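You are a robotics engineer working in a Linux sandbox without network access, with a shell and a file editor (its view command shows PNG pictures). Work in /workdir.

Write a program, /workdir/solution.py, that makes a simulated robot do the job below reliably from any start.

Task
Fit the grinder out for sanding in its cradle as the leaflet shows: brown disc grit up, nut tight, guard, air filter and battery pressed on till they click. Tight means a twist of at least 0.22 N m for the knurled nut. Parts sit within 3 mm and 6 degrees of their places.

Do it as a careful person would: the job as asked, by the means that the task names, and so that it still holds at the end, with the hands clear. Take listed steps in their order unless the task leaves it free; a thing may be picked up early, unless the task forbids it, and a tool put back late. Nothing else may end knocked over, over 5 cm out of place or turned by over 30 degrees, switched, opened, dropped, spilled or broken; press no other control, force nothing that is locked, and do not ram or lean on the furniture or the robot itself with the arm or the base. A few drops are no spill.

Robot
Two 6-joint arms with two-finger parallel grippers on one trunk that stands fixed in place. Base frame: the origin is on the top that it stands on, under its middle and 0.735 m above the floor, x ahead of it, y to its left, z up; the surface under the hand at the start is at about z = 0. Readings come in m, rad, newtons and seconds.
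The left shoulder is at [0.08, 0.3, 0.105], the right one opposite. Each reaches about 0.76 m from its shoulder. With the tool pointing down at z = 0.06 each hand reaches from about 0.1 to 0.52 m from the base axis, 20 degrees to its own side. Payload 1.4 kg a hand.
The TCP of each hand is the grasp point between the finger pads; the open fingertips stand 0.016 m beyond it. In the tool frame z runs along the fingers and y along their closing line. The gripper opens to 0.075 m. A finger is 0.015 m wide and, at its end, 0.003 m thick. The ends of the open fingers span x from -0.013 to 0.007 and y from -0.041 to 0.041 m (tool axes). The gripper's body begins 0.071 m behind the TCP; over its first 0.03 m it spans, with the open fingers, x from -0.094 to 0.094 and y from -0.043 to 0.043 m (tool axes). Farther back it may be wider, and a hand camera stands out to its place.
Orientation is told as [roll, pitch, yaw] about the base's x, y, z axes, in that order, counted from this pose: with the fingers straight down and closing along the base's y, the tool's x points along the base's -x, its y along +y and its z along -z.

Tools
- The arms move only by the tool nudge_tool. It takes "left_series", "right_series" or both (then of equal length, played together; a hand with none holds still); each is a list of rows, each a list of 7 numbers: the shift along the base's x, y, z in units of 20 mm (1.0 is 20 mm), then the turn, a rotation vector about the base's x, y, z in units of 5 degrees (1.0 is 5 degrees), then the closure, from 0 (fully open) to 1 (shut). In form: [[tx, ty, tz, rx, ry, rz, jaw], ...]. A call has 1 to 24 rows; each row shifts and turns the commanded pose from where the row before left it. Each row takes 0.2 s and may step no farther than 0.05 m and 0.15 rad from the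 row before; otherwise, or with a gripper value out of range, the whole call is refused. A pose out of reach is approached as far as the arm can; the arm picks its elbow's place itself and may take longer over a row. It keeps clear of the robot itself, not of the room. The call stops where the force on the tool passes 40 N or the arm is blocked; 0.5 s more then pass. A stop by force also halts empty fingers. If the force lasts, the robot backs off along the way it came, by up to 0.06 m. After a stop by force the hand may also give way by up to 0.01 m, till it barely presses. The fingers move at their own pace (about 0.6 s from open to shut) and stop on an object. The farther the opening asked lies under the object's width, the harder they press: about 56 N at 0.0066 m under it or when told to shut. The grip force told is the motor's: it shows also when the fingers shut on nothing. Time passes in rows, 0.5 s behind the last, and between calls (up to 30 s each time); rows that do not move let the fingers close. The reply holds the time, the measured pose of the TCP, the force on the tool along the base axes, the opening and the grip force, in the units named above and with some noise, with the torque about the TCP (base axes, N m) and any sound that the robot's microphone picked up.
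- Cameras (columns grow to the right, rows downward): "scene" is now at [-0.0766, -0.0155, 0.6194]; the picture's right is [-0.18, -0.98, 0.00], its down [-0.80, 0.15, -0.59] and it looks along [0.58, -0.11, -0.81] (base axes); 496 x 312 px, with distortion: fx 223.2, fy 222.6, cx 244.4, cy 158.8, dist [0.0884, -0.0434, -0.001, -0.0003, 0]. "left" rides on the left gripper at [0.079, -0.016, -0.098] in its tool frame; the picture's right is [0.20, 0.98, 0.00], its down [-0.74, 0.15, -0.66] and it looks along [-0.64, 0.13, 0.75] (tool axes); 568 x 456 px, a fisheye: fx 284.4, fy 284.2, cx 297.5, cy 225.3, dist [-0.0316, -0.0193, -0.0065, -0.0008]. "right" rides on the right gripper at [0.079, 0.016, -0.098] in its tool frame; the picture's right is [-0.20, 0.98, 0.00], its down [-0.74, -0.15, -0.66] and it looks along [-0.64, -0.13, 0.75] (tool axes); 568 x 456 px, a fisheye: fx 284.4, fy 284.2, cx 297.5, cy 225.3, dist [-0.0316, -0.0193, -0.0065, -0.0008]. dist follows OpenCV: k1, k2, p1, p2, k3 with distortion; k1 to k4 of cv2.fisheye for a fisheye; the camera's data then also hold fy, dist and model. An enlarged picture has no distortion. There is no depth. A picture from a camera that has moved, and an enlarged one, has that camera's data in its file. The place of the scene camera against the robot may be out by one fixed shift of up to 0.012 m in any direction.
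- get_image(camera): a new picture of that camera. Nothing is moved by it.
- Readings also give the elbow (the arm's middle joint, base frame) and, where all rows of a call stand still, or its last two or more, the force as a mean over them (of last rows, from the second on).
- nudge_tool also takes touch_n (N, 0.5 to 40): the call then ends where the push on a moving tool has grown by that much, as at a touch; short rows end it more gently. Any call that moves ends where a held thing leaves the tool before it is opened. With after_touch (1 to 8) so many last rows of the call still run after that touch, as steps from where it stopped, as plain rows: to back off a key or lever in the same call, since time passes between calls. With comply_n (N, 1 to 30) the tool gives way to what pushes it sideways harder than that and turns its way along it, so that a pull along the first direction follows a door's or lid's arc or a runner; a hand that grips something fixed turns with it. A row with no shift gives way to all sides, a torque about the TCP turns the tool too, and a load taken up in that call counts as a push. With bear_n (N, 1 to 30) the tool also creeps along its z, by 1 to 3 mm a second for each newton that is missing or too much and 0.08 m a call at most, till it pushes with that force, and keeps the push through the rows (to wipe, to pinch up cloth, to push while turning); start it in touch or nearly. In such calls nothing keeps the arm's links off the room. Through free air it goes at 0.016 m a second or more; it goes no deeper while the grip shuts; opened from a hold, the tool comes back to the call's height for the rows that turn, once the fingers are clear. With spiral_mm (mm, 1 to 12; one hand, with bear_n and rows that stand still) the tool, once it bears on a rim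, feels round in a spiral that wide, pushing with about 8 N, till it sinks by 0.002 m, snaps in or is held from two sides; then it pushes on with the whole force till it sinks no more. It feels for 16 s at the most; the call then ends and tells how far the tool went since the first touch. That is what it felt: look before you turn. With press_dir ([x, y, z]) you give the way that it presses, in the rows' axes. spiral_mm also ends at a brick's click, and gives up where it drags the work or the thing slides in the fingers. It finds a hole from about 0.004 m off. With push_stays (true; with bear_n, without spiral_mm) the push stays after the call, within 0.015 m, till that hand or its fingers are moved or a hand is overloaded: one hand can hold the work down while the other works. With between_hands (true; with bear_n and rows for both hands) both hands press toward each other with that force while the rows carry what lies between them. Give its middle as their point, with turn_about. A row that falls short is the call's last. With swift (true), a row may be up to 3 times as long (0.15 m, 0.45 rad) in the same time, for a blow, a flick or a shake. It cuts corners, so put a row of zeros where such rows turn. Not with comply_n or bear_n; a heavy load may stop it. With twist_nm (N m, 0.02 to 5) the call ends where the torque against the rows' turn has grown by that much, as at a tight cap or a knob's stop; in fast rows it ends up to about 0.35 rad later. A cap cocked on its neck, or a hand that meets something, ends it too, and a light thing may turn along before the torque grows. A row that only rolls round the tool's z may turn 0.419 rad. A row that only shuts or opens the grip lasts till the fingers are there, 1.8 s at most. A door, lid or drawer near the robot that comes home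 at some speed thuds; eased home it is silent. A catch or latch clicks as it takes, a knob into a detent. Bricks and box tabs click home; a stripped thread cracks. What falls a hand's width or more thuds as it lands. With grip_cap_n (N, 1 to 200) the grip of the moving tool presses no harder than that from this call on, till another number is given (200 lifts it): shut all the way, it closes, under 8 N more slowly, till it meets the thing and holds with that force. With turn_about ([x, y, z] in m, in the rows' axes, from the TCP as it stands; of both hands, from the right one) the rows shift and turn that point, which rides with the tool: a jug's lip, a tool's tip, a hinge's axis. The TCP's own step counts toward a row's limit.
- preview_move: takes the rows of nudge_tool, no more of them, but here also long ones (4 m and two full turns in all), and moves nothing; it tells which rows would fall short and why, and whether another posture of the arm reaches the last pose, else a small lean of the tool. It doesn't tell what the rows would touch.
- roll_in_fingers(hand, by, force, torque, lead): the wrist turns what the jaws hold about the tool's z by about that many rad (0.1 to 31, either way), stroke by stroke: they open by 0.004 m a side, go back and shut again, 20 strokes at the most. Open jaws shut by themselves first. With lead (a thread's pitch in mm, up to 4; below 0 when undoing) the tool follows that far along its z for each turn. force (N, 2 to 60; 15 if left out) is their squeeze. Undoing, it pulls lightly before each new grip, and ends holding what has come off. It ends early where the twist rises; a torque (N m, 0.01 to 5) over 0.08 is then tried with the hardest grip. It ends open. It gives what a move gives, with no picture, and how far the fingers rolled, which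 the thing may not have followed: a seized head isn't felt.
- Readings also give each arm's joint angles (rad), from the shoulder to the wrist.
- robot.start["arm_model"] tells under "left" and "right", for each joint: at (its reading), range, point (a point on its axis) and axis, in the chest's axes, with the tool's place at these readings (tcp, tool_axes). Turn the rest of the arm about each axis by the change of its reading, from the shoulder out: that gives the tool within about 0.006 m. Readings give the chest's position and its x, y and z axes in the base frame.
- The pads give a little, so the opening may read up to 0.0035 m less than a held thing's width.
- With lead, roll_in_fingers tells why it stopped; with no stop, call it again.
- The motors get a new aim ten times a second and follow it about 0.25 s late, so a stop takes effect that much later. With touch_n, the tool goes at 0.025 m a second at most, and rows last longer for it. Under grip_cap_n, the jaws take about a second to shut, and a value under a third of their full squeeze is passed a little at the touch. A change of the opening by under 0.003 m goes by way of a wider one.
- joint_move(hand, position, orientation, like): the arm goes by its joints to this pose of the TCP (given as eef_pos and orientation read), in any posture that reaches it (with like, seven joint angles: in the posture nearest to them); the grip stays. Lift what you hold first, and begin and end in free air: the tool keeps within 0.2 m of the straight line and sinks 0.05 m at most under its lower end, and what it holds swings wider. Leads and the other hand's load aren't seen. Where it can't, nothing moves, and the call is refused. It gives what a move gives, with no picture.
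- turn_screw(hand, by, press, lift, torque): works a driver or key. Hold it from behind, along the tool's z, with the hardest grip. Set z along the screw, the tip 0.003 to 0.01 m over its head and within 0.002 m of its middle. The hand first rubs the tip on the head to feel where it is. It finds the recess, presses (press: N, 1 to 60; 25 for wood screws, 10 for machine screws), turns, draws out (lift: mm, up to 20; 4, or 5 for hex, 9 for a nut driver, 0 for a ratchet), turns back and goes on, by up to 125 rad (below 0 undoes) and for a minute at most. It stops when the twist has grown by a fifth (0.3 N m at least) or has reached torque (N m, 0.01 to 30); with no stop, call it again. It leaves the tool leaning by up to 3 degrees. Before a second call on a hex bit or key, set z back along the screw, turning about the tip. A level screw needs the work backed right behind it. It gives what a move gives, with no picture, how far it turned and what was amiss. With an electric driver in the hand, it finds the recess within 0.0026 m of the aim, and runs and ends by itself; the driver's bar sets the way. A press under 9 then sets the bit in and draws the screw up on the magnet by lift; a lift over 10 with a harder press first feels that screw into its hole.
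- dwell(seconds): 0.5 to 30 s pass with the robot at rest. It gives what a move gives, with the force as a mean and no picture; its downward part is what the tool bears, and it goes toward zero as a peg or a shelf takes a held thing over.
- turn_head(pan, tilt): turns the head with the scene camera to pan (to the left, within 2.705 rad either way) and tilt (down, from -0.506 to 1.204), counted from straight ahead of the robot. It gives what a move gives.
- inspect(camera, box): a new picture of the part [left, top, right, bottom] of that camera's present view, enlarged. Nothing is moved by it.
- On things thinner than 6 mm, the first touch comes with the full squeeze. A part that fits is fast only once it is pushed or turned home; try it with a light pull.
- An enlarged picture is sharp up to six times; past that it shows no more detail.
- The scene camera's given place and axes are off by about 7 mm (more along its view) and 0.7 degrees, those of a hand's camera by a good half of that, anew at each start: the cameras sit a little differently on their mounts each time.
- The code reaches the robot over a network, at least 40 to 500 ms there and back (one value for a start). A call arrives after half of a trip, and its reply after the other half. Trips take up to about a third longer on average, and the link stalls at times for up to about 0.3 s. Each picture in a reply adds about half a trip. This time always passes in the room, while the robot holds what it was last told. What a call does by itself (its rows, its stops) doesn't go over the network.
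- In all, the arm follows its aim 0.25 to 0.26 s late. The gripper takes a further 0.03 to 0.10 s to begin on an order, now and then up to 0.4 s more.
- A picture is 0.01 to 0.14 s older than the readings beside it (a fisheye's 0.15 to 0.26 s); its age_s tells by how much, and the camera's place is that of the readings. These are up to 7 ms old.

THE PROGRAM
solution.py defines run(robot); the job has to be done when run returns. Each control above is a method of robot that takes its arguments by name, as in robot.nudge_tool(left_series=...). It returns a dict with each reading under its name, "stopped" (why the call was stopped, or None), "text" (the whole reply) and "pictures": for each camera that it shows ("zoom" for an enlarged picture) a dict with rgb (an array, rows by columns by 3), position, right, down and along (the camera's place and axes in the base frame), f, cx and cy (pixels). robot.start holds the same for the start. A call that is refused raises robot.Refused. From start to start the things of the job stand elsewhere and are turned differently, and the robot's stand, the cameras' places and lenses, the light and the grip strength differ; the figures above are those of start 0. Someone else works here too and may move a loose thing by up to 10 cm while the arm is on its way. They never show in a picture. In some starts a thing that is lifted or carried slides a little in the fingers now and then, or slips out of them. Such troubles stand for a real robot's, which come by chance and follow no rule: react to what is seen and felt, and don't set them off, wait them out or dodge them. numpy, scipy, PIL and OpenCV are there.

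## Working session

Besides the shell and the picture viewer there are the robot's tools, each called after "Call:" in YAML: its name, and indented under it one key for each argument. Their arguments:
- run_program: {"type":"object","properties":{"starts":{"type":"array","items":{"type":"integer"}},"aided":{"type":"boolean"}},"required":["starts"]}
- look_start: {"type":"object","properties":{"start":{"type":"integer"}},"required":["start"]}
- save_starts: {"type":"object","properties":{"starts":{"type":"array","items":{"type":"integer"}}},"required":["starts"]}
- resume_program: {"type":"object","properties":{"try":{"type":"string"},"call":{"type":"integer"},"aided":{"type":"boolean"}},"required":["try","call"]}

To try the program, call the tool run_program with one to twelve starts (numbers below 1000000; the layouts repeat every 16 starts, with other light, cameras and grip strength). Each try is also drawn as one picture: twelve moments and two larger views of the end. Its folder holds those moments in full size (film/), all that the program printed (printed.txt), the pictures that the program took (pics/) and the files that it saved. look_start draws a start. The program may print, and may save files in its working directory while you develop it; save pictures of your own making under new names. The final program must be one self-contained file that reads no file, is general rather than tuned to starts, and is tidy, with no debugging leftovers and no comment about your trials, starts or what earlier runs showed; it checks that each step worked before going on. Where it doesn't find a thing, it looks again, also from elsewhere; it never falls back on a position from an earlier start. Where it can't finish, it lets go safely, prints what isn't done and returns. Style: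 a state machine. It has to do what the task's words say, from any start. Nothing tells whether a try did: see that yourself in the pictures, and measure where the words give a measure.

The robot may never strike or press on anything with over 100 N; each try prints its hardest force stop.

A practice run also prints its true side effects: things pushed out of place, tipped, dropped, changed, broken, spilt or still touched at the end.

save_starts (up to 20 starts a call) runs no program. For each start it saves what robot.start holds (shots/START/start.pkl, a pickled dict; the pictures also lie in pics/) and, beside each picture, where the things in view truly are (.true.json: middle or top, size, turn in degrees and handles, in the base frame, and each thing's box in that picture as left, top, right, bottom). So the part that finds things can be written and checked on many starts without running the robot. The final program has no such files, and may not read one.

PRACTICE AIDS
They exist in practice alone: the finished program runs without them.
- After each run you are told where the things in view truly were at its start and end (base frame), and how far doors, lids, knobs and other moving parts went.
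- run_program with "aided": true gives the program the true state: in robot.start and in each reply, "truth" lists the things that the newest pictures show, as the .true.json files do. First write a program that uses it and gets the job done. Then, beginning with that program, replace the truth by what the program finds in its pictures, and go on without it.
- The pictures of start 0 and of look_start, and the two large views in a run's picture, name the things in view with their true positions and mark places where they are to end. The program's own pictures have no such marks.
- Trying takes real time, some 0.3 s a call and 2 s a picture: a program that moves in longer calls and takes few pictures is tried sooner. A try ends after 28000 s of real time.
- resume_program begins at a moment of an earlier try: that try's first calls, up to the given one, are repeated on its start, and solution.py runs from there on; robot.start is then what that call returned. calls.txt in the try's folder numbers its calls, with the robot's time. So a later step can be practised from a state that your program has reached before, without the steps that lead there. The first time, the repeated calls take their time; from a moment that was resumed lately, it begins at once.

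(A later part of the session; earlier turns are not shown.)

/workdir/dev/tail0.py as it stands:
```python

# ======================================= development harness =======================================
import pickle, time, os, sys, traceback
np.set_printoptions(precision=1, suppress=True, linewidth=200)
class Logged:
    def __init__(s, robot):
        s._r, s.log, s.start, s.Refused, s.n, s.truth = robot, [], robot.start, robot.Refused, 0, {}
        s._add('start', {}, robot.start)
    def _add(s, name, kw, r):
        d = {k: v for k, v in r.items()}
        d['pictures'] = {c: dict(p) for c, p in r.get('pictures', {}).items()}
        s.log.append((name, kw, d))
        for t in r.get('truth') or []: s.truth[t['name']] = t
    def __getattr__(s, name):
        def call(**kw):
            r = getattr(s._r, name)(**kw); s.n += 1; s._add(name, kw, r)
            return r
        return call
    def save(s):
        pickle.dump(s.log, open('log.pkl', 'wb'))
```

```bash
cd /workdir && cat src/50_planner.py src/60_arms.py
```

```text
# ---------------------------------------------------------------------------------------------------------------------
# Clearance and routes. Joint angles here are the true ones.
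# ---------------------------------------------------------------------------------------------------------------------

PARK = np.array([-0.5, -0.1, 1.1, 1.2, np.pi / 2, 0.0])
JOINT_REACH = np.array([0.5, 0.5, 0.45, 0.25, 0.2, 0.12])
ROUTE_CLEARANCE, AMPLE_CLEARANCE = 0.025, 0.018
CRUISING_HEIGHT = 0.14
FINGER_WEIGHT = 2.5
LEAST_ROOM, AMPLE_ROOM = 0.07, 0.2


def bounds_shape():
    """The far end and the sides of the bench, which the arms keep out of."""
    s = Shape()
    s.block((615, -900, 0), (900, 900, 200))
    s.block((730, -900, 0), (900, 900, 900))
    for side in (-1, 1):
        s.block((-300, side * 790, 0), (900, side * 900, 900))
    return s.finish()


FIXTURES = [(pillar_shape(62, 700), np.eye(4)), (bounds_shape(), np.eye(4)),
            *((arm_foot_shape(), shift(*base_of(side)[:2])) for side in SIDES)]


def other(side):
    return "left" if side == "right" else "right"


def dense(points, step=0.008):
    """The joint path through these points, cut so fine that no part of the arm goes much more than a step."""
    path = [points[0]]
        count = max(1, int(np.ceil(norm((b - a) * JOINT_REACH) / step)))
        path += list(np.linspace(a, b, count + 1)[1:])


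def near_as_can(side, T):
    """The joint angles for a tool pose, drawn in where it is too far and tilted outward where it is too high."""
    outward, steps = unit((T[:3, 3] - base_of(side)) * (1, 1, 0)), np.array(sorted(lattice(range(20), range(16)), key=sum))
    poses = np.tile(T, (len(steps), 1, 1))
    poses[:, :3, 3] -= 0.006 * steps[:, :1] * outward
    poses[:, :3, :3] = Rotation.from_rotvec(3 * DEG * steps[:, 1:] * np.cross(outward, EZ)).as_matrix() @ T[:3, :3]
    Q, low, high = joint_angles(side, poses), JOINT_LOW + LEAST_ROOM + 0.02, JOINT_HIGH - LEAST_ROOM - 0.02
    return np.clip(Q[np.argmax((Q[:, 2] > 0.56) & (Q[:, 3] < high[3]))], low, high)


def ball_gaps(centres, radii, balls):
    return (norm(centres[:, :, None] - balls[..., None, :, :3], axis=-1) - radii[:, None] - balls[..., None, :, 3]).min((1, 2))


class Planner:
    def __init__(self, world):
        self.world = world

    def obstacles(self, but=()):
        """The things that do not ride in a hand."""
        world = self.world
        return FIXTURES + [(shape, world.pose(name)) for name, shape in world.shapes.items()
                           if name not in but and world.parent[name] not in SIDES]

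    def load(self, side):
        """The points of what this hand holds, in the tool frame."""
        held = [carry(self.world.value[name], shape.skin) for name, shape in self.world.shapes.items()
                if self.world.parent[name] == side]
        return np.vstack(held) if held else None

    @staticmethod
    def distance(X, radii, obstacles, close=False):
        """The least distance of each set of balls. In close work, that of the fingers counts several times."""
        fine = close & (radii == 0)
        distance = X[..., 2] + 0.01 * fine
        for shape, T in obstacles:
            near = norm(X - carry(T, shape.middle[None]), axis=-1) < shape.reach + radii + ROUTE_CLEARANCE
            matters = np.broadcast_to(radii + ROUTE_CLEARANCE, near.shape)[near]
            distance[near] = np.minimum(distance[near], shape.distance(carry(inverse(T), X[near]), matters))
        return ((distance - radii) * np.where(fine, FINGER_WEIGHT, 1)).min(-1)

    @staticmethod
    def edge_distance(tools, gap, obstacles, wanted):
        """The hand's distance from the things' edges, which may be thin enough to pass between its points."""
        distance, tools = np.ones(len(tools)), tools[wanted]
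        edges = np.vstack([carry(T, shape.P) for shape, T in obstacles])
        edges = edges[norm(edges[:, None] - tools[::20, :3, 3], axis=2).min(1, initial=1) < 0.14]
        X = (edges - tools[:, None, :3, 3]) @ tools[:, :3, :3]
        distance[wanted] = hand_shape(round(gap / MM)).distance(X, AMPLE_CLEARANCE / FINGER_WEIGHT).min(1, initial=1)
        return distance

    def clearance(self, side, Q, gap, obstacles, load=None, close=False):
        """For each set of joint angles, the arm's least distance from everything; -1 where it is out of reach.
        The other arm is taken to be parked."""
        result = np.full(len(Q), -1.0)
        reached = np.flatnonzero(joint_room(Q) > LEAST_ROOM)
        hand = hand_balls(side, round(gap / MM))
        far_hand = np.r_[carry(tool_pose(other(side), PARK), np.array([[0, 0, -0.07]]))[0], 0.12]
        far_arm = np.vstack([arm_balls(other(side), PARK), far_hand])
        for part in np.split(reached, range(300, len(reached), 300)) if len(reached) else ():
            frames = link_frames(side, Q[part])
            groups = {link: carry(frames[link], balls[:, :3]) for link, balls in {**LINK_BALLS, 6: hand}.items()}
            X = np.concatenate([groups[link] for link in (2, 3, 4, 6)], 1)
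            radii = np.concatenate([LINK_BALLS[2], LINK_BALLS[3], LINK_BALLS[4], hand])[:, 3]
            least = np.minimum(self.distance(X, radii, obstacles, close), ball_gaps(X[:, ::2], radii[::2], far_arm))
            own = np.concatenate([np.insert(groups[link], 3, LINK_BALLS[link][:, 3], 2) for link in (1, 2)], 1)
            least = np.minimum(least, ball_gaps(groups[6][:, ::-7], hand[::-7, 3], own) + 0.012)
            if close:
                least = np.minimum(least, FINGER_WEIGHT * self.edge_distance(frames[6], gap, obstacles, least > 0))
            if load is not None:
                least = np.minimum(least, self.distance(carry(frames[6], load), np.zeros(len(load)), obstacles, close))
            result[part] = np.minimum(least, ROUTE_CLEARANCE)
        return result

    def ease(self, side, tools, gaps, obstacles):
        """For each row of tool poses, from 0 (cannot be passed through) to 1 (with room to spare everywhere)."""
        Q = joint_angles(side, tools)
        gaps = np.broadcast_to(gaps, Q.shape[:2])
        ease = np.clip((joint_room(Q).min(1) - LEAST_ROOM) / AMPLE_ROOM, 0, 1)
        for k, gap in product(range(Q.shape[1]), np.unique(gaps)):
            rows = (ease > 0) & (gaps[:, k] == gap)
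            clearance = self.clearance(side, Q[rows, k], gap, obstacles, close=True)
            ease[rows] = np.clip(clearance / AMPLE_CLEARANCE, 0, ease[rows])
        return ease

    def route(self, side, goal, gap):
        """The points of a clear joint path to the goal, or None."""
        if joint_room(goal) <= LEAST_ROOM:
            return None
        start, obstacles, load = self.world.true_joints(side), self.obstacles(), self.load(side)
        start = np.clip(start, JOINT_LOW + LEAST_ROOM + 0.01, JOINT_HIGH - LEAST_ROOM - 0.01)
        ends = np.array([start, goal])
        at_ends = self.clearance(side, ends, gap, obstacles, load)

        def is_clear(points, share):
            path = dense(points, 0.012)
            tips = tool_pose(side, path)[:, :3, 3]
            funnels = tips[[0, -1], 2] + 1.5 * norm(tips[:, None, :2] - tips[[0, -1], :2], axis=2) - 0.015
            if (tips[:, 2] < np.minimum(funnels.min(1), CRUISING_HEIGHT)).any():
                return False
            from_ends = norm((path[:, None] - ends) * JOINT_REACH, axis=2)
            needed = np.minimum((at_ends + 0.15 * from_ends).min(1), ROUTE_CLEARANCE - 0.002)
            needed -= 0.0015 + (1 - share) * np.abs(needed)
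            return all((self.clearance(side, path[k::4], gap, obstacles, load) >= needed[k::4]).all() for k in (2, 0, 1, 3))

        def raised(q, by):
            upright = near_as_can(side, shift(z=by) @ tool_pose(side, q))
            return upright if joint_room(upright) > LEAST_ROOM else q - 2.2 * by * np.eye(6)[1]

        def length(points):
            return norm(np.diff(points, axis=0) * JOINT_REACH, axis=1).sum()

        ups, downs = ([raised(q, by) for by in (0.0, 0.03, 0.06, 0.1, 0.15, 0.2)] for q in ends)
        ways = [[start, up, down, goal] for up, down in product(ups, downs)]
        ways += [[start, up, np.r_[start[0], PARK[1:]], np.r_[goal[0], PARK[1:]], down, goal]
                 for up, down in product(ups[:4], downs[:4])]
        backs = [near_as_can(side, tool_pose(side, start) @ shift(z=-by)) for by in (0.025, 0.05)]
        ways += [[start, back, raised(back, by), down, goal] for back, by, down in product(backs, (0.06, 0.12, 0.18), downs[:3])]
        ways += [[start, ups[1], (start + goal + PARK) / 3 + detour, downs[1], goal]
                 for detour in np.random.default_rng(0).normal(0, 0.4, (40, 6))]
        ways = sorted(product(map(np.array, ways), (1, 0.6)), key=lambda way: length(way[0]) - 0.6 * way[1])
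        return next((way for way, share in ways if is_clear(way, share)), None)


# ---------------------------------------------------------------------------------------------------------------------
# Moving the arms
# ---------------------------------------------------------------------------------------------------------------------

STIFFNESS = np.array([60, 60, 60, 30, 8, 8])
LEAST_MOTION = np.array([8, 10, 12, 16, 16, 20]) * 1e-3
SWINGING, BRISK, STEADY, SLOW = 0.045, 0.035, 0.012, 0.004


class Setback(Exception):
    """A step did not go as planned."""


def friction(q):
    """By how much each joint trails its aim as it goes; the shoulder does so the more, the more it bears."""
    return np.array([7, max(9, 16 + 19 * np.sin(q[1])), 17.5, 17.5, 14.5, 13.5]) * 1e-3


def yielding(side, q, point):
    """By how much the joints' aims have to lead for each newton that is to push down through a point."""
    return -np.r_[EZ, np.cross(point, EZ)] @ joint_twists(side, q) / STIFFNESS


class Arms:
    """Each joint trails its aim by its friction, against its way of going, and by a sag that is measured on the go."""

    def __init__(self, robot, world):
        self.robot, self.world = robot, world
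        self.read(robot.start)
        self.aim = {side: tool_reading(robot.start, side) for side in SIDES}
        self.opening = dict(world.gap)
        self.going = {side: np.zeros(6) for side in SIDES}
        self.sag = {side: np.zeros(6) for side in SIDES}
        self.clicks, self.strayed = 0, set()

    def read(self, reply):
        self.reply = reply
        for side in SIDES:
            self.world.read_arm(side, joint_angles(side, tool_reading(reply, side)), reply[side + "_finger_gap"])

    def row(self, side, aim, opening):
        turned = Rotation.from_matrix(aim[:3, :3] @ self.aim[side][:3, :3].T).as_rotvec()
        moved, self.aim[side] = aim[:3, 3] - self.aim[side][:3, 3], aim
        self.opening[side] = opening
        return [*map(float, moved / 0.02), *map(float, turned / (5 * DEG)), float(np.clip(1 - opening / FULL_GAP, 0, 1))]

    def play(self, side, aims, openings=None, **options):
        """Sends the aims as rows; tells why the call was stopped, if it was."""
        openings = np.broadcast_to(self.opening[side] if openings is None else openings, len(aims))
        for first in range(0, len(aims), 24):
            before, rows = self.aim[side], [self.row(side, *pair) for pair in list(zip(aims, openings))[first:first + 24]]
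            try:
                self.read(self.robot.nudge_tool(**{side + "_series": rows}, **options))
            except self.robot.Refused as refusal:
                self.aim[side] = before
                raise Setback(f"a move was refused ({refusal})") from refusal
            self.clicks += any(sound in self.reply["text"] for sound in ("click", "snap"))
            if self.reply["stopped"] or "out of reach" in self.reply["text"]:
                self.aim[side], self.going[side] = tool_reading(self.reply, side), np.zeros(6)
                self.strayed.add(side)
            if self.reply["stopped"]:
                return self.reply["stopped"]
        return None

    def aims_for(self, side, points, pace, push=0.0):
        """Aims that lead the arm along a true joint path, easing in and out, while the tool pushes down."""
        path = dense(np.asarray(points), 0.002) - self.world.joint_error(side)
        tools = tool_pose(side, path)
        turned = Rotation.from_matrix(tools[1:, :3, :3] @ np.swapaxes(tools[:-1, :3, :3], 1, 2)).magnitude()
        rows = np.maximum(norm(np.diff(path, axis=0) * JOINT_REACH, axis=1) / pace, turned / min(3 * pace + 0.005, 0.135))
        rows = np.r_[0, np.cumsum(np.maximum(rows, norm(np.diff(tools[:, :3, 3], axis=0), axis=1) / pace))]
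        count = int(np.ceil(rows[-1])) + 2
        speeds = np.minimum(1, np.minimum((np.arange(count) + 1) / 2, (count - np.arange(count)) / 3))
        marks = np.cumsum(speeds) / speeds.sum() * rows[-1]
        aims, turning_point = [], path[0]
        for q in np.array([np.interp(marks, rows, joint) for joint in path.T]).T:
            moves = np.abs(q - turning_point) > 0.0015
            self.going[side] = np.where(moves, np.sign(q - turning_point), self.going[side])
            turning_point = np.where(moves, q, turning_point)
            lead = self.sag[side] + friction(q) * self.going[side] + push * yielding(side, q, tool_pose(side, q)[:3, 3])
            aim = tool_pose(side, np.clip(q + lead, JOINT_LOW + 0.01, JOINT_HIGH - 0.01))
            last = aims[-1] if aims else self.aim[side]
            step = to_twist(inverse(last) @ aim)
            parts = int(max(norm(step[:3]) / 0.047, norm(step[3:]) / 0.143)) + 1
            aims += [between(last, aim, (k + 1) / parts) for k in range(parts)]
        return aims

    def measure_sag(self, side, moved=True):
        q = self.world.joints[side]
        sag = joint_angles(side, self.aim[side]) - q - friction(q) * self.going[side]
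        self.sag[side] = np.where(moved & np.isfinite(sag) & (self.going[side] != 0), sag, self.sag[side])

    def follow(self, side, points, pace=BRISK, opening=None, free=True, push=0.0, **options):
        """Follows a true joint path from where the arm is. After a free move the sag is measured anew."""
        if not np.isfinite(points).all():
            raise Setback("a pose is out of reach")
        before = self.world.joints[side]
        aims = self.aims_for(side, [self.world.true_joints(side), *points], pace, push)
        stopped = self.play(side, aims, opening, **options)
        if free and not stopped:
            went = np.abs(np.diff([before, *(np.array(points) - self.world.joint_error(side))], axis=0)).max(0)
            self.measure_sag(side, went > 0.6 * LEAST_MOTION)
        return stopped

    def straight(self, side, start, goal):
        """The true joint path along the straight way between two tool poses."""
        step = to_twist(inverse(start) @ goal)
        count = int(max(norm(step[:3]) / 0.01, norm(step[3:]) / 0.05)) + 1
        return joint_angles(side, np.array([between(start, goal, (k + 1) / count) for k in range(count)]))

    def glide(self, side, goal, pace=STEADY, **options):
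        return self.follow(side, self.straight(side, self.world.pose(side), goal), pace, **options)

    def run_up(self, side, goal, way):
        """The joint angles from which every joint has a definite way to go as the tool comes along this vector."""
        end = joint_angles(side, goal)
        motion = end - joint_angles(side, shift(*-way) @ goal)
        direction = np.where(np.abs(motion) > 0.002, np.sign(motion), np.where(self.going[side] < 0, -1, 1))
        return end - direction * np.maximum(np.abs(motion), LEAST_MOTION)

    def settle(self, side, goal, way=-0.008 * EZ):
        """Comes to a pose exactly. Friction bars small corrections, so it backs off and comes in again."""
        start, end = self.run_up(side, goal, way), joint_angles(side, goal)
        before = self.world.true_joints(side)
        aims = self.aims_for(side, [before, start], STEADY) + self.aims_for(side, [start, end], SLOW)
        if self.play(side, aims):
            raise Setback("the hand was stopped")
        self.measure_sag(side)

    def home_in(self, side, goal, way=-0.008 * EZ):
        for tolerance in (0.002, 0.002, 0.0045):
            self.settle(side, goal, way)
            if norm((self.world.pose(side) - goal)[:3, 3]) < tolerance:
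                return
        raise Setback("the hand does not get to its place")

    def renew_aim(self, side):
        """A stop leaves the robot with an aim that is not known exactly; in free air, this gives it a known one."""
        if side in self.strayed:
            aim = self.aim[side] = tool_reading(self.reply, side)
            with suppress(self.robot.Refused):
                self.read(self.robot.joint_move(hand=side, position=list(map(float, aim[:3, 3])), like=list(self.reply[side + "_joint angles"]),
                                                orientation=list(self.reply[side + "_orientation"])))
                self.going[side] = np.zeros(6)
                self.strayed.remove(side)

    def bear(self, side, aim, point, forces):
        """From an aim on, pushes down through a point with one of the forces in each row."""
        leads = np.outer(forces, yielding(side, self.world.true_joints(side), point))
        return self.play(side, tool_pose(side, joint_angles(side, aim) + leads))

    def jaws(self, side, opening, **options):
        return self.play(side, [self.aim[side]], opening, **options)
```

```bash
cd /workdir && cat src/30_vision.py; grep -n "def nut_shape" -A22 src/20_shapes.py; cat go.py; ls dev
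```

```text
# ---------------------------------------------------------------------------------------------------------------------
# Pictures, and fitting shapes to them
# ---------------------------------------------------------------------------------------------------------------------

# Middle and spread of each colour against the table's, in log(red / green), log(blue / green) and log(brightness).
COLOURS = {
    "dark": ((-0.14, 0.4, -0.95), (0.16, 0.3, 0.4)),
    "purple": ((-0.01, 0.73, -0.45), (0.12, 0.15, 0.45)),
    "grey": ((0.0, 0.21, -0.1), (0.22, 0.12, 0.45)),
    "gold": ((0.17, -0.85, -0.5), (0.14, 0.33, 0.5)),
    "orange": ((0.43, -0.38, -0.17), (0.12, 0.22, 0.45)),
    "red": ((1.0, 0.34, -0.1), (0.28, 0.18, 0.45)),
    "brown": ((0.2, 0.08, -0.09), (0.07, 0.09, 0.35)),
    "blue": ((-0.45, 0.61, 0.1), (0.14, 0.17, 0.45)),
    "white": ((-0.17, 0.28, 0.5), (0.09, 0.11, 0.28)),
}


def camera_pose(data):
    axes = Rotation.from_matrix(np.array([data["right"], data["down"], data["along"]]).T)
    return pose(data["position"], axes.as_matrix())


class Picture:
    """A camera's picture and its lens. Points are given in the camera's frame."""

    def __init__(self, camera, data):
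        self.camera, self.rgb, self.model, self.dist = camera, data["rgb"], data.get("model"), data.get("dist")
        self.focal, self.centre = np.array([data["f"], data.get("fy", data["f"])]), np.array([data["cx"], data["cy"]])
        self.size = np.array(self.rgb.shape[1::-1])
        self.log = np.log(cv2.GaussianBlur(self.rgb.astype(np.float32), (0, 0), 0.8) + 25)
        self.covered = np.ones(self.rgb.shape[:2], bool)
        self._directed = None

    @classmethod
    def joined(cls, tiles):
        """One picture out of enlarged ones from the same camera pose."""
        focal = np.mean([tile.focal[0] for tile in tiles])
        low = np.min([-tile.centre / tile.focal for tile in tiles], 0) * focal
        high = np.max([(tile.size - tile.centre) / tile.focal for tile in tiles], 0) * focal
        size = tuple((high - low).astype(int))
        rgb, covered = np.zeros((*size[::-1], 3), np.uint8), np.zeros(size[::-1], bool)
        for tile in tiles:
            scale = focal / tile.focal
            warp = np.c_[np.diag(scale), -low - scale * tile.centre]
            inside = cv2.warpAffine(np.full(tile.rgb.shape[:2], 255, np.uint8), warp, size) == 255
            rgb[inside] = cv2.warpAffine(tile.rgb, warp, size, flags=cv2.INTER_CUBIC)[inside]
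            covered |= inside
        whole = cls(tiles[0].camera, {"rgb": rgb, "f": focal, "cx": -low[0], "cy": -low[1]})
        whole.covered = cv2.erode(covered.astype(np.uint8), np.ones((7, 7))) > 0
        return whole

    def project(self, X):
        side, k = X[..., :2], self.dist
        if self.model == "fisheye":
            angle = np.minimum(np.arctan2(norm(side, axis=-1), X[..., 2]), 1.3)[..., None]
            side = unit(side) * angle * np.polyval([*k[3::-1], 1], angle ** 2)
        else:
            side = side / np.maximum(X[..., 2:], MM)
        if self.model == "radial":
            r2 = np.minimum((side ** 2).sum(-1, keepdims=True), 2.2)
            skew = np.array([k[3], k[2]])
            side = side * (np.polyval([k[4], k[1], k[0], 1], r2) + 2 * (side @ skew)[..., None]) + skew * r2
        return side * self.focal + self.centre

    def value_at(self, layer, u):
        u = np.clip(u + 0.5, 0, self.size - 1).astype(int)
        return layer[..., u[..., 1], u[..., 0]]

    def shows(self, X):
        u = self.project(X)
        return ((u > 3) & (u < self.size - 4)).all(-1) & (unit(X)[..., 2] > 0.47) & self.value_at(self.covered, u)

    def edges_of(self, shape, T, hidden, most=2000):
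        """The visible edge samples of a shape at pose T: pixels, pixel normals, and the pixels' rates by its twist."""
        eye = inverse(T)[:3, 3]
        X, normal, facing, outline = shape.contour(eye)
        k = np.flatnonzero(facing & self.shows(carry(T, X)))
        k = k[::len(k) // (2 * most) + 1]
        k = k[~shape.hides(eye, X[k] + 0.0004 * normal[k] * outline[k, None])]
        k = k[~hidden(carry(T, X[k]))]
        u = self.project(carry(T, X[k]))
        rate = np.stack([(self.project(carry(T, X[k] + 1e-5 * axis)) - u) / 1e-5 for axis in np.eye(3)], 2)
        along = unit(np.einsum("nij,nj->ni", rate, shape.direction[k]))
        turning = np.cross(X[k, None], rate) * (1, 1, not shape.is_round)
        return u, along[:, ::-1] * (-1, 1), np.concatenate([rate, turning], 2)

    def edge_layers(self, blur):
        """For eight directions, how much more edge there is near each pixel than in its surroundings."""
        if self._directed is None:
            gx, gy = cv2.Sobel(self.log, cv2.CV_32F, 1, 0) / 4, cv2.Sobel(self.log, cv2.CV_32F, 0, 1) / 4
            xx, xy, yy = (5 * (a * b).mean(2) - 4 * a.mean(2) * b.mean(2) for a, b in ((gx, gx), (gx, gy), (gy, gy)))
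            strength, angle = (xx + yy) / (xx + yy + 0.01), 0.5 * np.arctan2(2 * xy, xx - yy)
            self._directed = {0: [strength * np.cos(angle - k * np.pi / 8) ** 12 for k in range(8)]}
        if blur not in self._directed:
            layers = (np.sqrt(cv2.GaussianBlur(a, (0, 0), blur) * blur / 2 + 0.01) for a in self._directed[0])
            self._directed[blur] = np.array([a - 0.8 * cv2.blur(a, (int(6 * blur + 9),) * 2) for a in layers])
        return self._directed[blur]

    def edge_match(self, U, normals, blur):
        """How well each of the sets of edge pixels U lies on edges of the right direction."""
        direction = np.round(np.arctan2(normals[:, 1], normals[:, 0]) / np.pi * 8).astype(int) % 8
        U = np.clip(U + 0.5, 0, self.size - 1).astype(int)
        return self.edge_layers(blur)[direction, U[..., 1], U[..., 0]].mean(-1)

    def edges_across(self, u, normals, reach):
        """The offsets and weights of the four strongest edges along each normal."""
        steps, along = np.arange(-reach - 2, reach + 3)[:, None], normals[:, None, ::-1] * (-1, 1)
        grids = [(u[:, None] + steps * normals[:, None] + k * along).astype(np.float32) for k in range(-2, 3)]
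        profile = np.mean([cv2.remap(self.log, grid, None, cv2.INTER_LINEAR, borderMode=cv2.BORDER_REPLICATE)
                           for grid in grids], 0)
        slope = profile[:, 2:] - profile[:, :-2]
        strength = np.sqrt((slope ** 2).mean(2) + 4 * slope.var(2))
        before, here, after = strength[:, :-2], strength[:, 1:-1], strength[:, 2:]
        peaks = np.where((here >= before) & (here > after), here, 0)
        best = np.arange(len(u))[:, None], np.argsort(-peaks, 1)[:, :4]
        fine = 0.5 * (before - after)[best] / np.minimum((before - 2 * here + after)[best], -1e-9)
        peaks = peaks[best]
        weights = peaks ** 2 / (peaks ** 2 + 0.06 ** 2) * np.sqrt(peaks / (peaks[:, :1] + 1e-9))
        return best[1] - reach + np.clip(fine, -1, 1), weights

    def tints(self):
        log = np.log(cv2.GaussianBlur(self.rgb.astype(np.float32), (0, 0), 1.0) + 8)
        return np.dstack([log[..., 0] - log[..., 1], log[..., 2] - log[..., 1], log.mean(2)])

    def colour_layers(self, table):
        """For each colour, how well each pixel has it; the points given lie on the bare table."""
        tints = self.tints()
        tints -= np.median(self.value_at(np.moveaxis(tints, 2, 0), self.project(table)), 1)
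        return {name: np.exp(-0.125 * (((tints - np.float32(middle)) / np.float32(spread)) ** 2).sum(2) ** 2)
                for name, (middle, spread) in COLOURS.items()}


def pixel_spread(rates, covariance):
    return np.sqrt(np.einsum("nai,ij,naj->n", rates, covariance, rates).mean() / 2)


def rough_fit(picture, u, normals, rates, covariance, seed=0):
    """Cross-entropy search for the twist that lays the edges best on the picture."""
    random = np.random.default_rng(seed)
    some = random.permutation(len(u))[:300]
    u, normals, rates = u[some], normals[some], rates[some]
    prior, mean = np.linalg.inv(covariance), np.zeros(6)
    for count in (2000, 600, 600, 600, 600):
        blur = min((1.5, 2.5, 4.0, 7.0), key=lambda b: abs(b - pixel_spread(rates, covariance) / 4))
        twists = np.vstack([mean, random.multivariate_normal(mean, covariance, count, method="eigh")])
        scores = picture.edge_match(u + np.einsum("nai,ki->kna", rates, twists), normals, blur)
        best = twists[np.argsort(0.002 * (twists @ prior * twists).sum(1) - scores)[:30]]
        mean, covariance = best[:8].mean(0), np.cov(best.T) + 0.15 * covariance
    return best[0]


@dataclass
class Fit:
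    """What a picture tells about a twist, in information form; quality is the share of the edges that were found."""
    quality: float = 0.0
    count: int = 0
    information: np.ndarray = None
    pull: np.ndarray = None


def fit_edges(picture, shape, T, covariance, hidden):
    """Fits the shape, expected at pose T in the camera's frame with this covariance of its twist."""
    twist, prior, fit = np.zeros(6), np.linalg.inv(covariance), Fit()
    u, normals, rates = picture.edges_of(shape, T, hidden)
    expected = len(u)
    if expected < 15:
        return fit
    if pixel_spread(rates, covariance) > 2.0:
        twist = rough_fit(picture, u, normals, rates, covariance)
    for widening in (4.0, 2.0, 1.0):
        u, normals, rates = picture.edges_of(shape, T @ from_twist(twist), hidden)
        if len(u) < 15:
            return Fit(count=expected)
        per_mm = norm(rates[:, :, :3], axis=(1, 2)) * MM / np.sqrt(2)
        blur, error = np.maximum(0.7, 0.17 * per_mm), np.hypot(0.35, 0.22 * per_mm)
        offsets, weights = picture.edges_across(u, normals, int(2 * widening * np.median(blur)) + 2)
        J = np.einsum("na,nai->ni", normals, rates)
        offsets = offsets + (J @ twist)[:, None]
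        for narrowing in (1.4, 1.2, 1.0, 1.0):
            likely = weights * np.exp(-0.5 * ((offsets - (J @ twist)[:, None]).T / (blur * widening * narrowing)).T ** 2)
            found = likely.sum(1) / (likely.sum(1) + 0.15)
            target = (likely * offsets).sum(1) / (likely.sum(1) + 1e-12)
            # Neighbouring samples share their errors, so a whole fit counts only as a few independent ones.
            weight = found / error ** 2 * min(0.3, (40 if widening > 1 else 16) / (found.sum() + 1e-9))
            fit = Fit(found.sum() / max(len(u), 0.75 * expected), len(u), J.T @ (J * weight[:, None]), J.T @ (weight * target))
            twist = np.linalg.solve(prior + fit.information, fit.pull)
    return fit


221:def nut_shape():
222-    s = Shape(2.0)
223-    s.arc(5.4, 14, (0, 1), (-1, 0))
224-    s.arc(18.5, 14, (0, 1), (1, 1))
225-    s.arc(19.5, 11.5, (1, 1), (1, 0), kind=OUTLINE)
226-    s.arc(19.5, 2.9, (1, -1), (1, 0), kind=OUTLINE)
227-    s.arc(16.5, 0, (0, -1), (1, -0.6))
228-    s.rod((0, 0, 2.9), (0, 0, 11.5), 19.8)
229-    s.drum((16.3, 0), (19.5, 2.9), (19.5, 11.5), (18.3, 14))
230-    s.patch("gold", np.vstack([R * circle(12) + z * EZ for R, z in ((9, 14), (15, 14), (16, 6))]))
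231-    return s.finish(is_round=True)
232-
233-
234-def pad_shape():
235-    s = Shape()
236-    s.arc(5, 18, (0, 1), (-1, 0))
237-    s.arc(49, 17.2, (0, 1), (1, 0), 0.8, OUTLINE)
238-    s.arc(49.8, 11.5, (0.2, -1), (1, 0))
239-    s.rod((0, 0, 11.5), (0, 0, 17), 49.8)
240-    s.arc(17, 0, (0, -1), (1, -0.3))
241-    s.arc(18.8, 4.7, (0.2, -1), (1, -0.3))
242-    s.drum((18.8, 4.7), (50, 11.5), (50, 18))
243-    s.drum((17, 0), (18.8, 4.7))
#!/usr/bin/env python3
"""go.py [-r run call] [-c 'python code appended'] [-f file]: builds the development solution.py"""
import sys,glob,base64,subprocess
a=sys.argv[1:]; extra=''
while a:
    if a[0]=='-r':
        d=glob.glob(f'/workdir/runs/{a[1]}*')[0]; f=f'{d}/cp/{int(a[2]):03d}.gz'; extra+=f"\nDEV['resume']={base64.b64encode(open(f,'rb').read())!r}\n"; print(d); a=a[3:]
    elif a[0]=='-c': extra+='\n'+a[1]+'\n'; a=a[2:]
    elif a[0]=='-f': extra+='\n'+open(a[1]).read(); a=a[2:]
open('/tmp/extra.py','w').write(extra); subprocess.run('/workdir/build.sh dev/tail0.py dev/tail.py /tmp/extra.py',shell=True)
C.py
D.py
J.py
L.py
armfit.py
ba.py
bench.py
d.py
dim.json
e1.py
e2.py
e3.py
e4.py
e5.py
f.py
fingerfit.py
first.py
fit.py
h.py
kin.py
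kin0.py
lib0.py
lib1.py
models.py
off.py
replay.py
shape.py
st46.pkl
tail.py
tail0.py
top.py
x1.py
```

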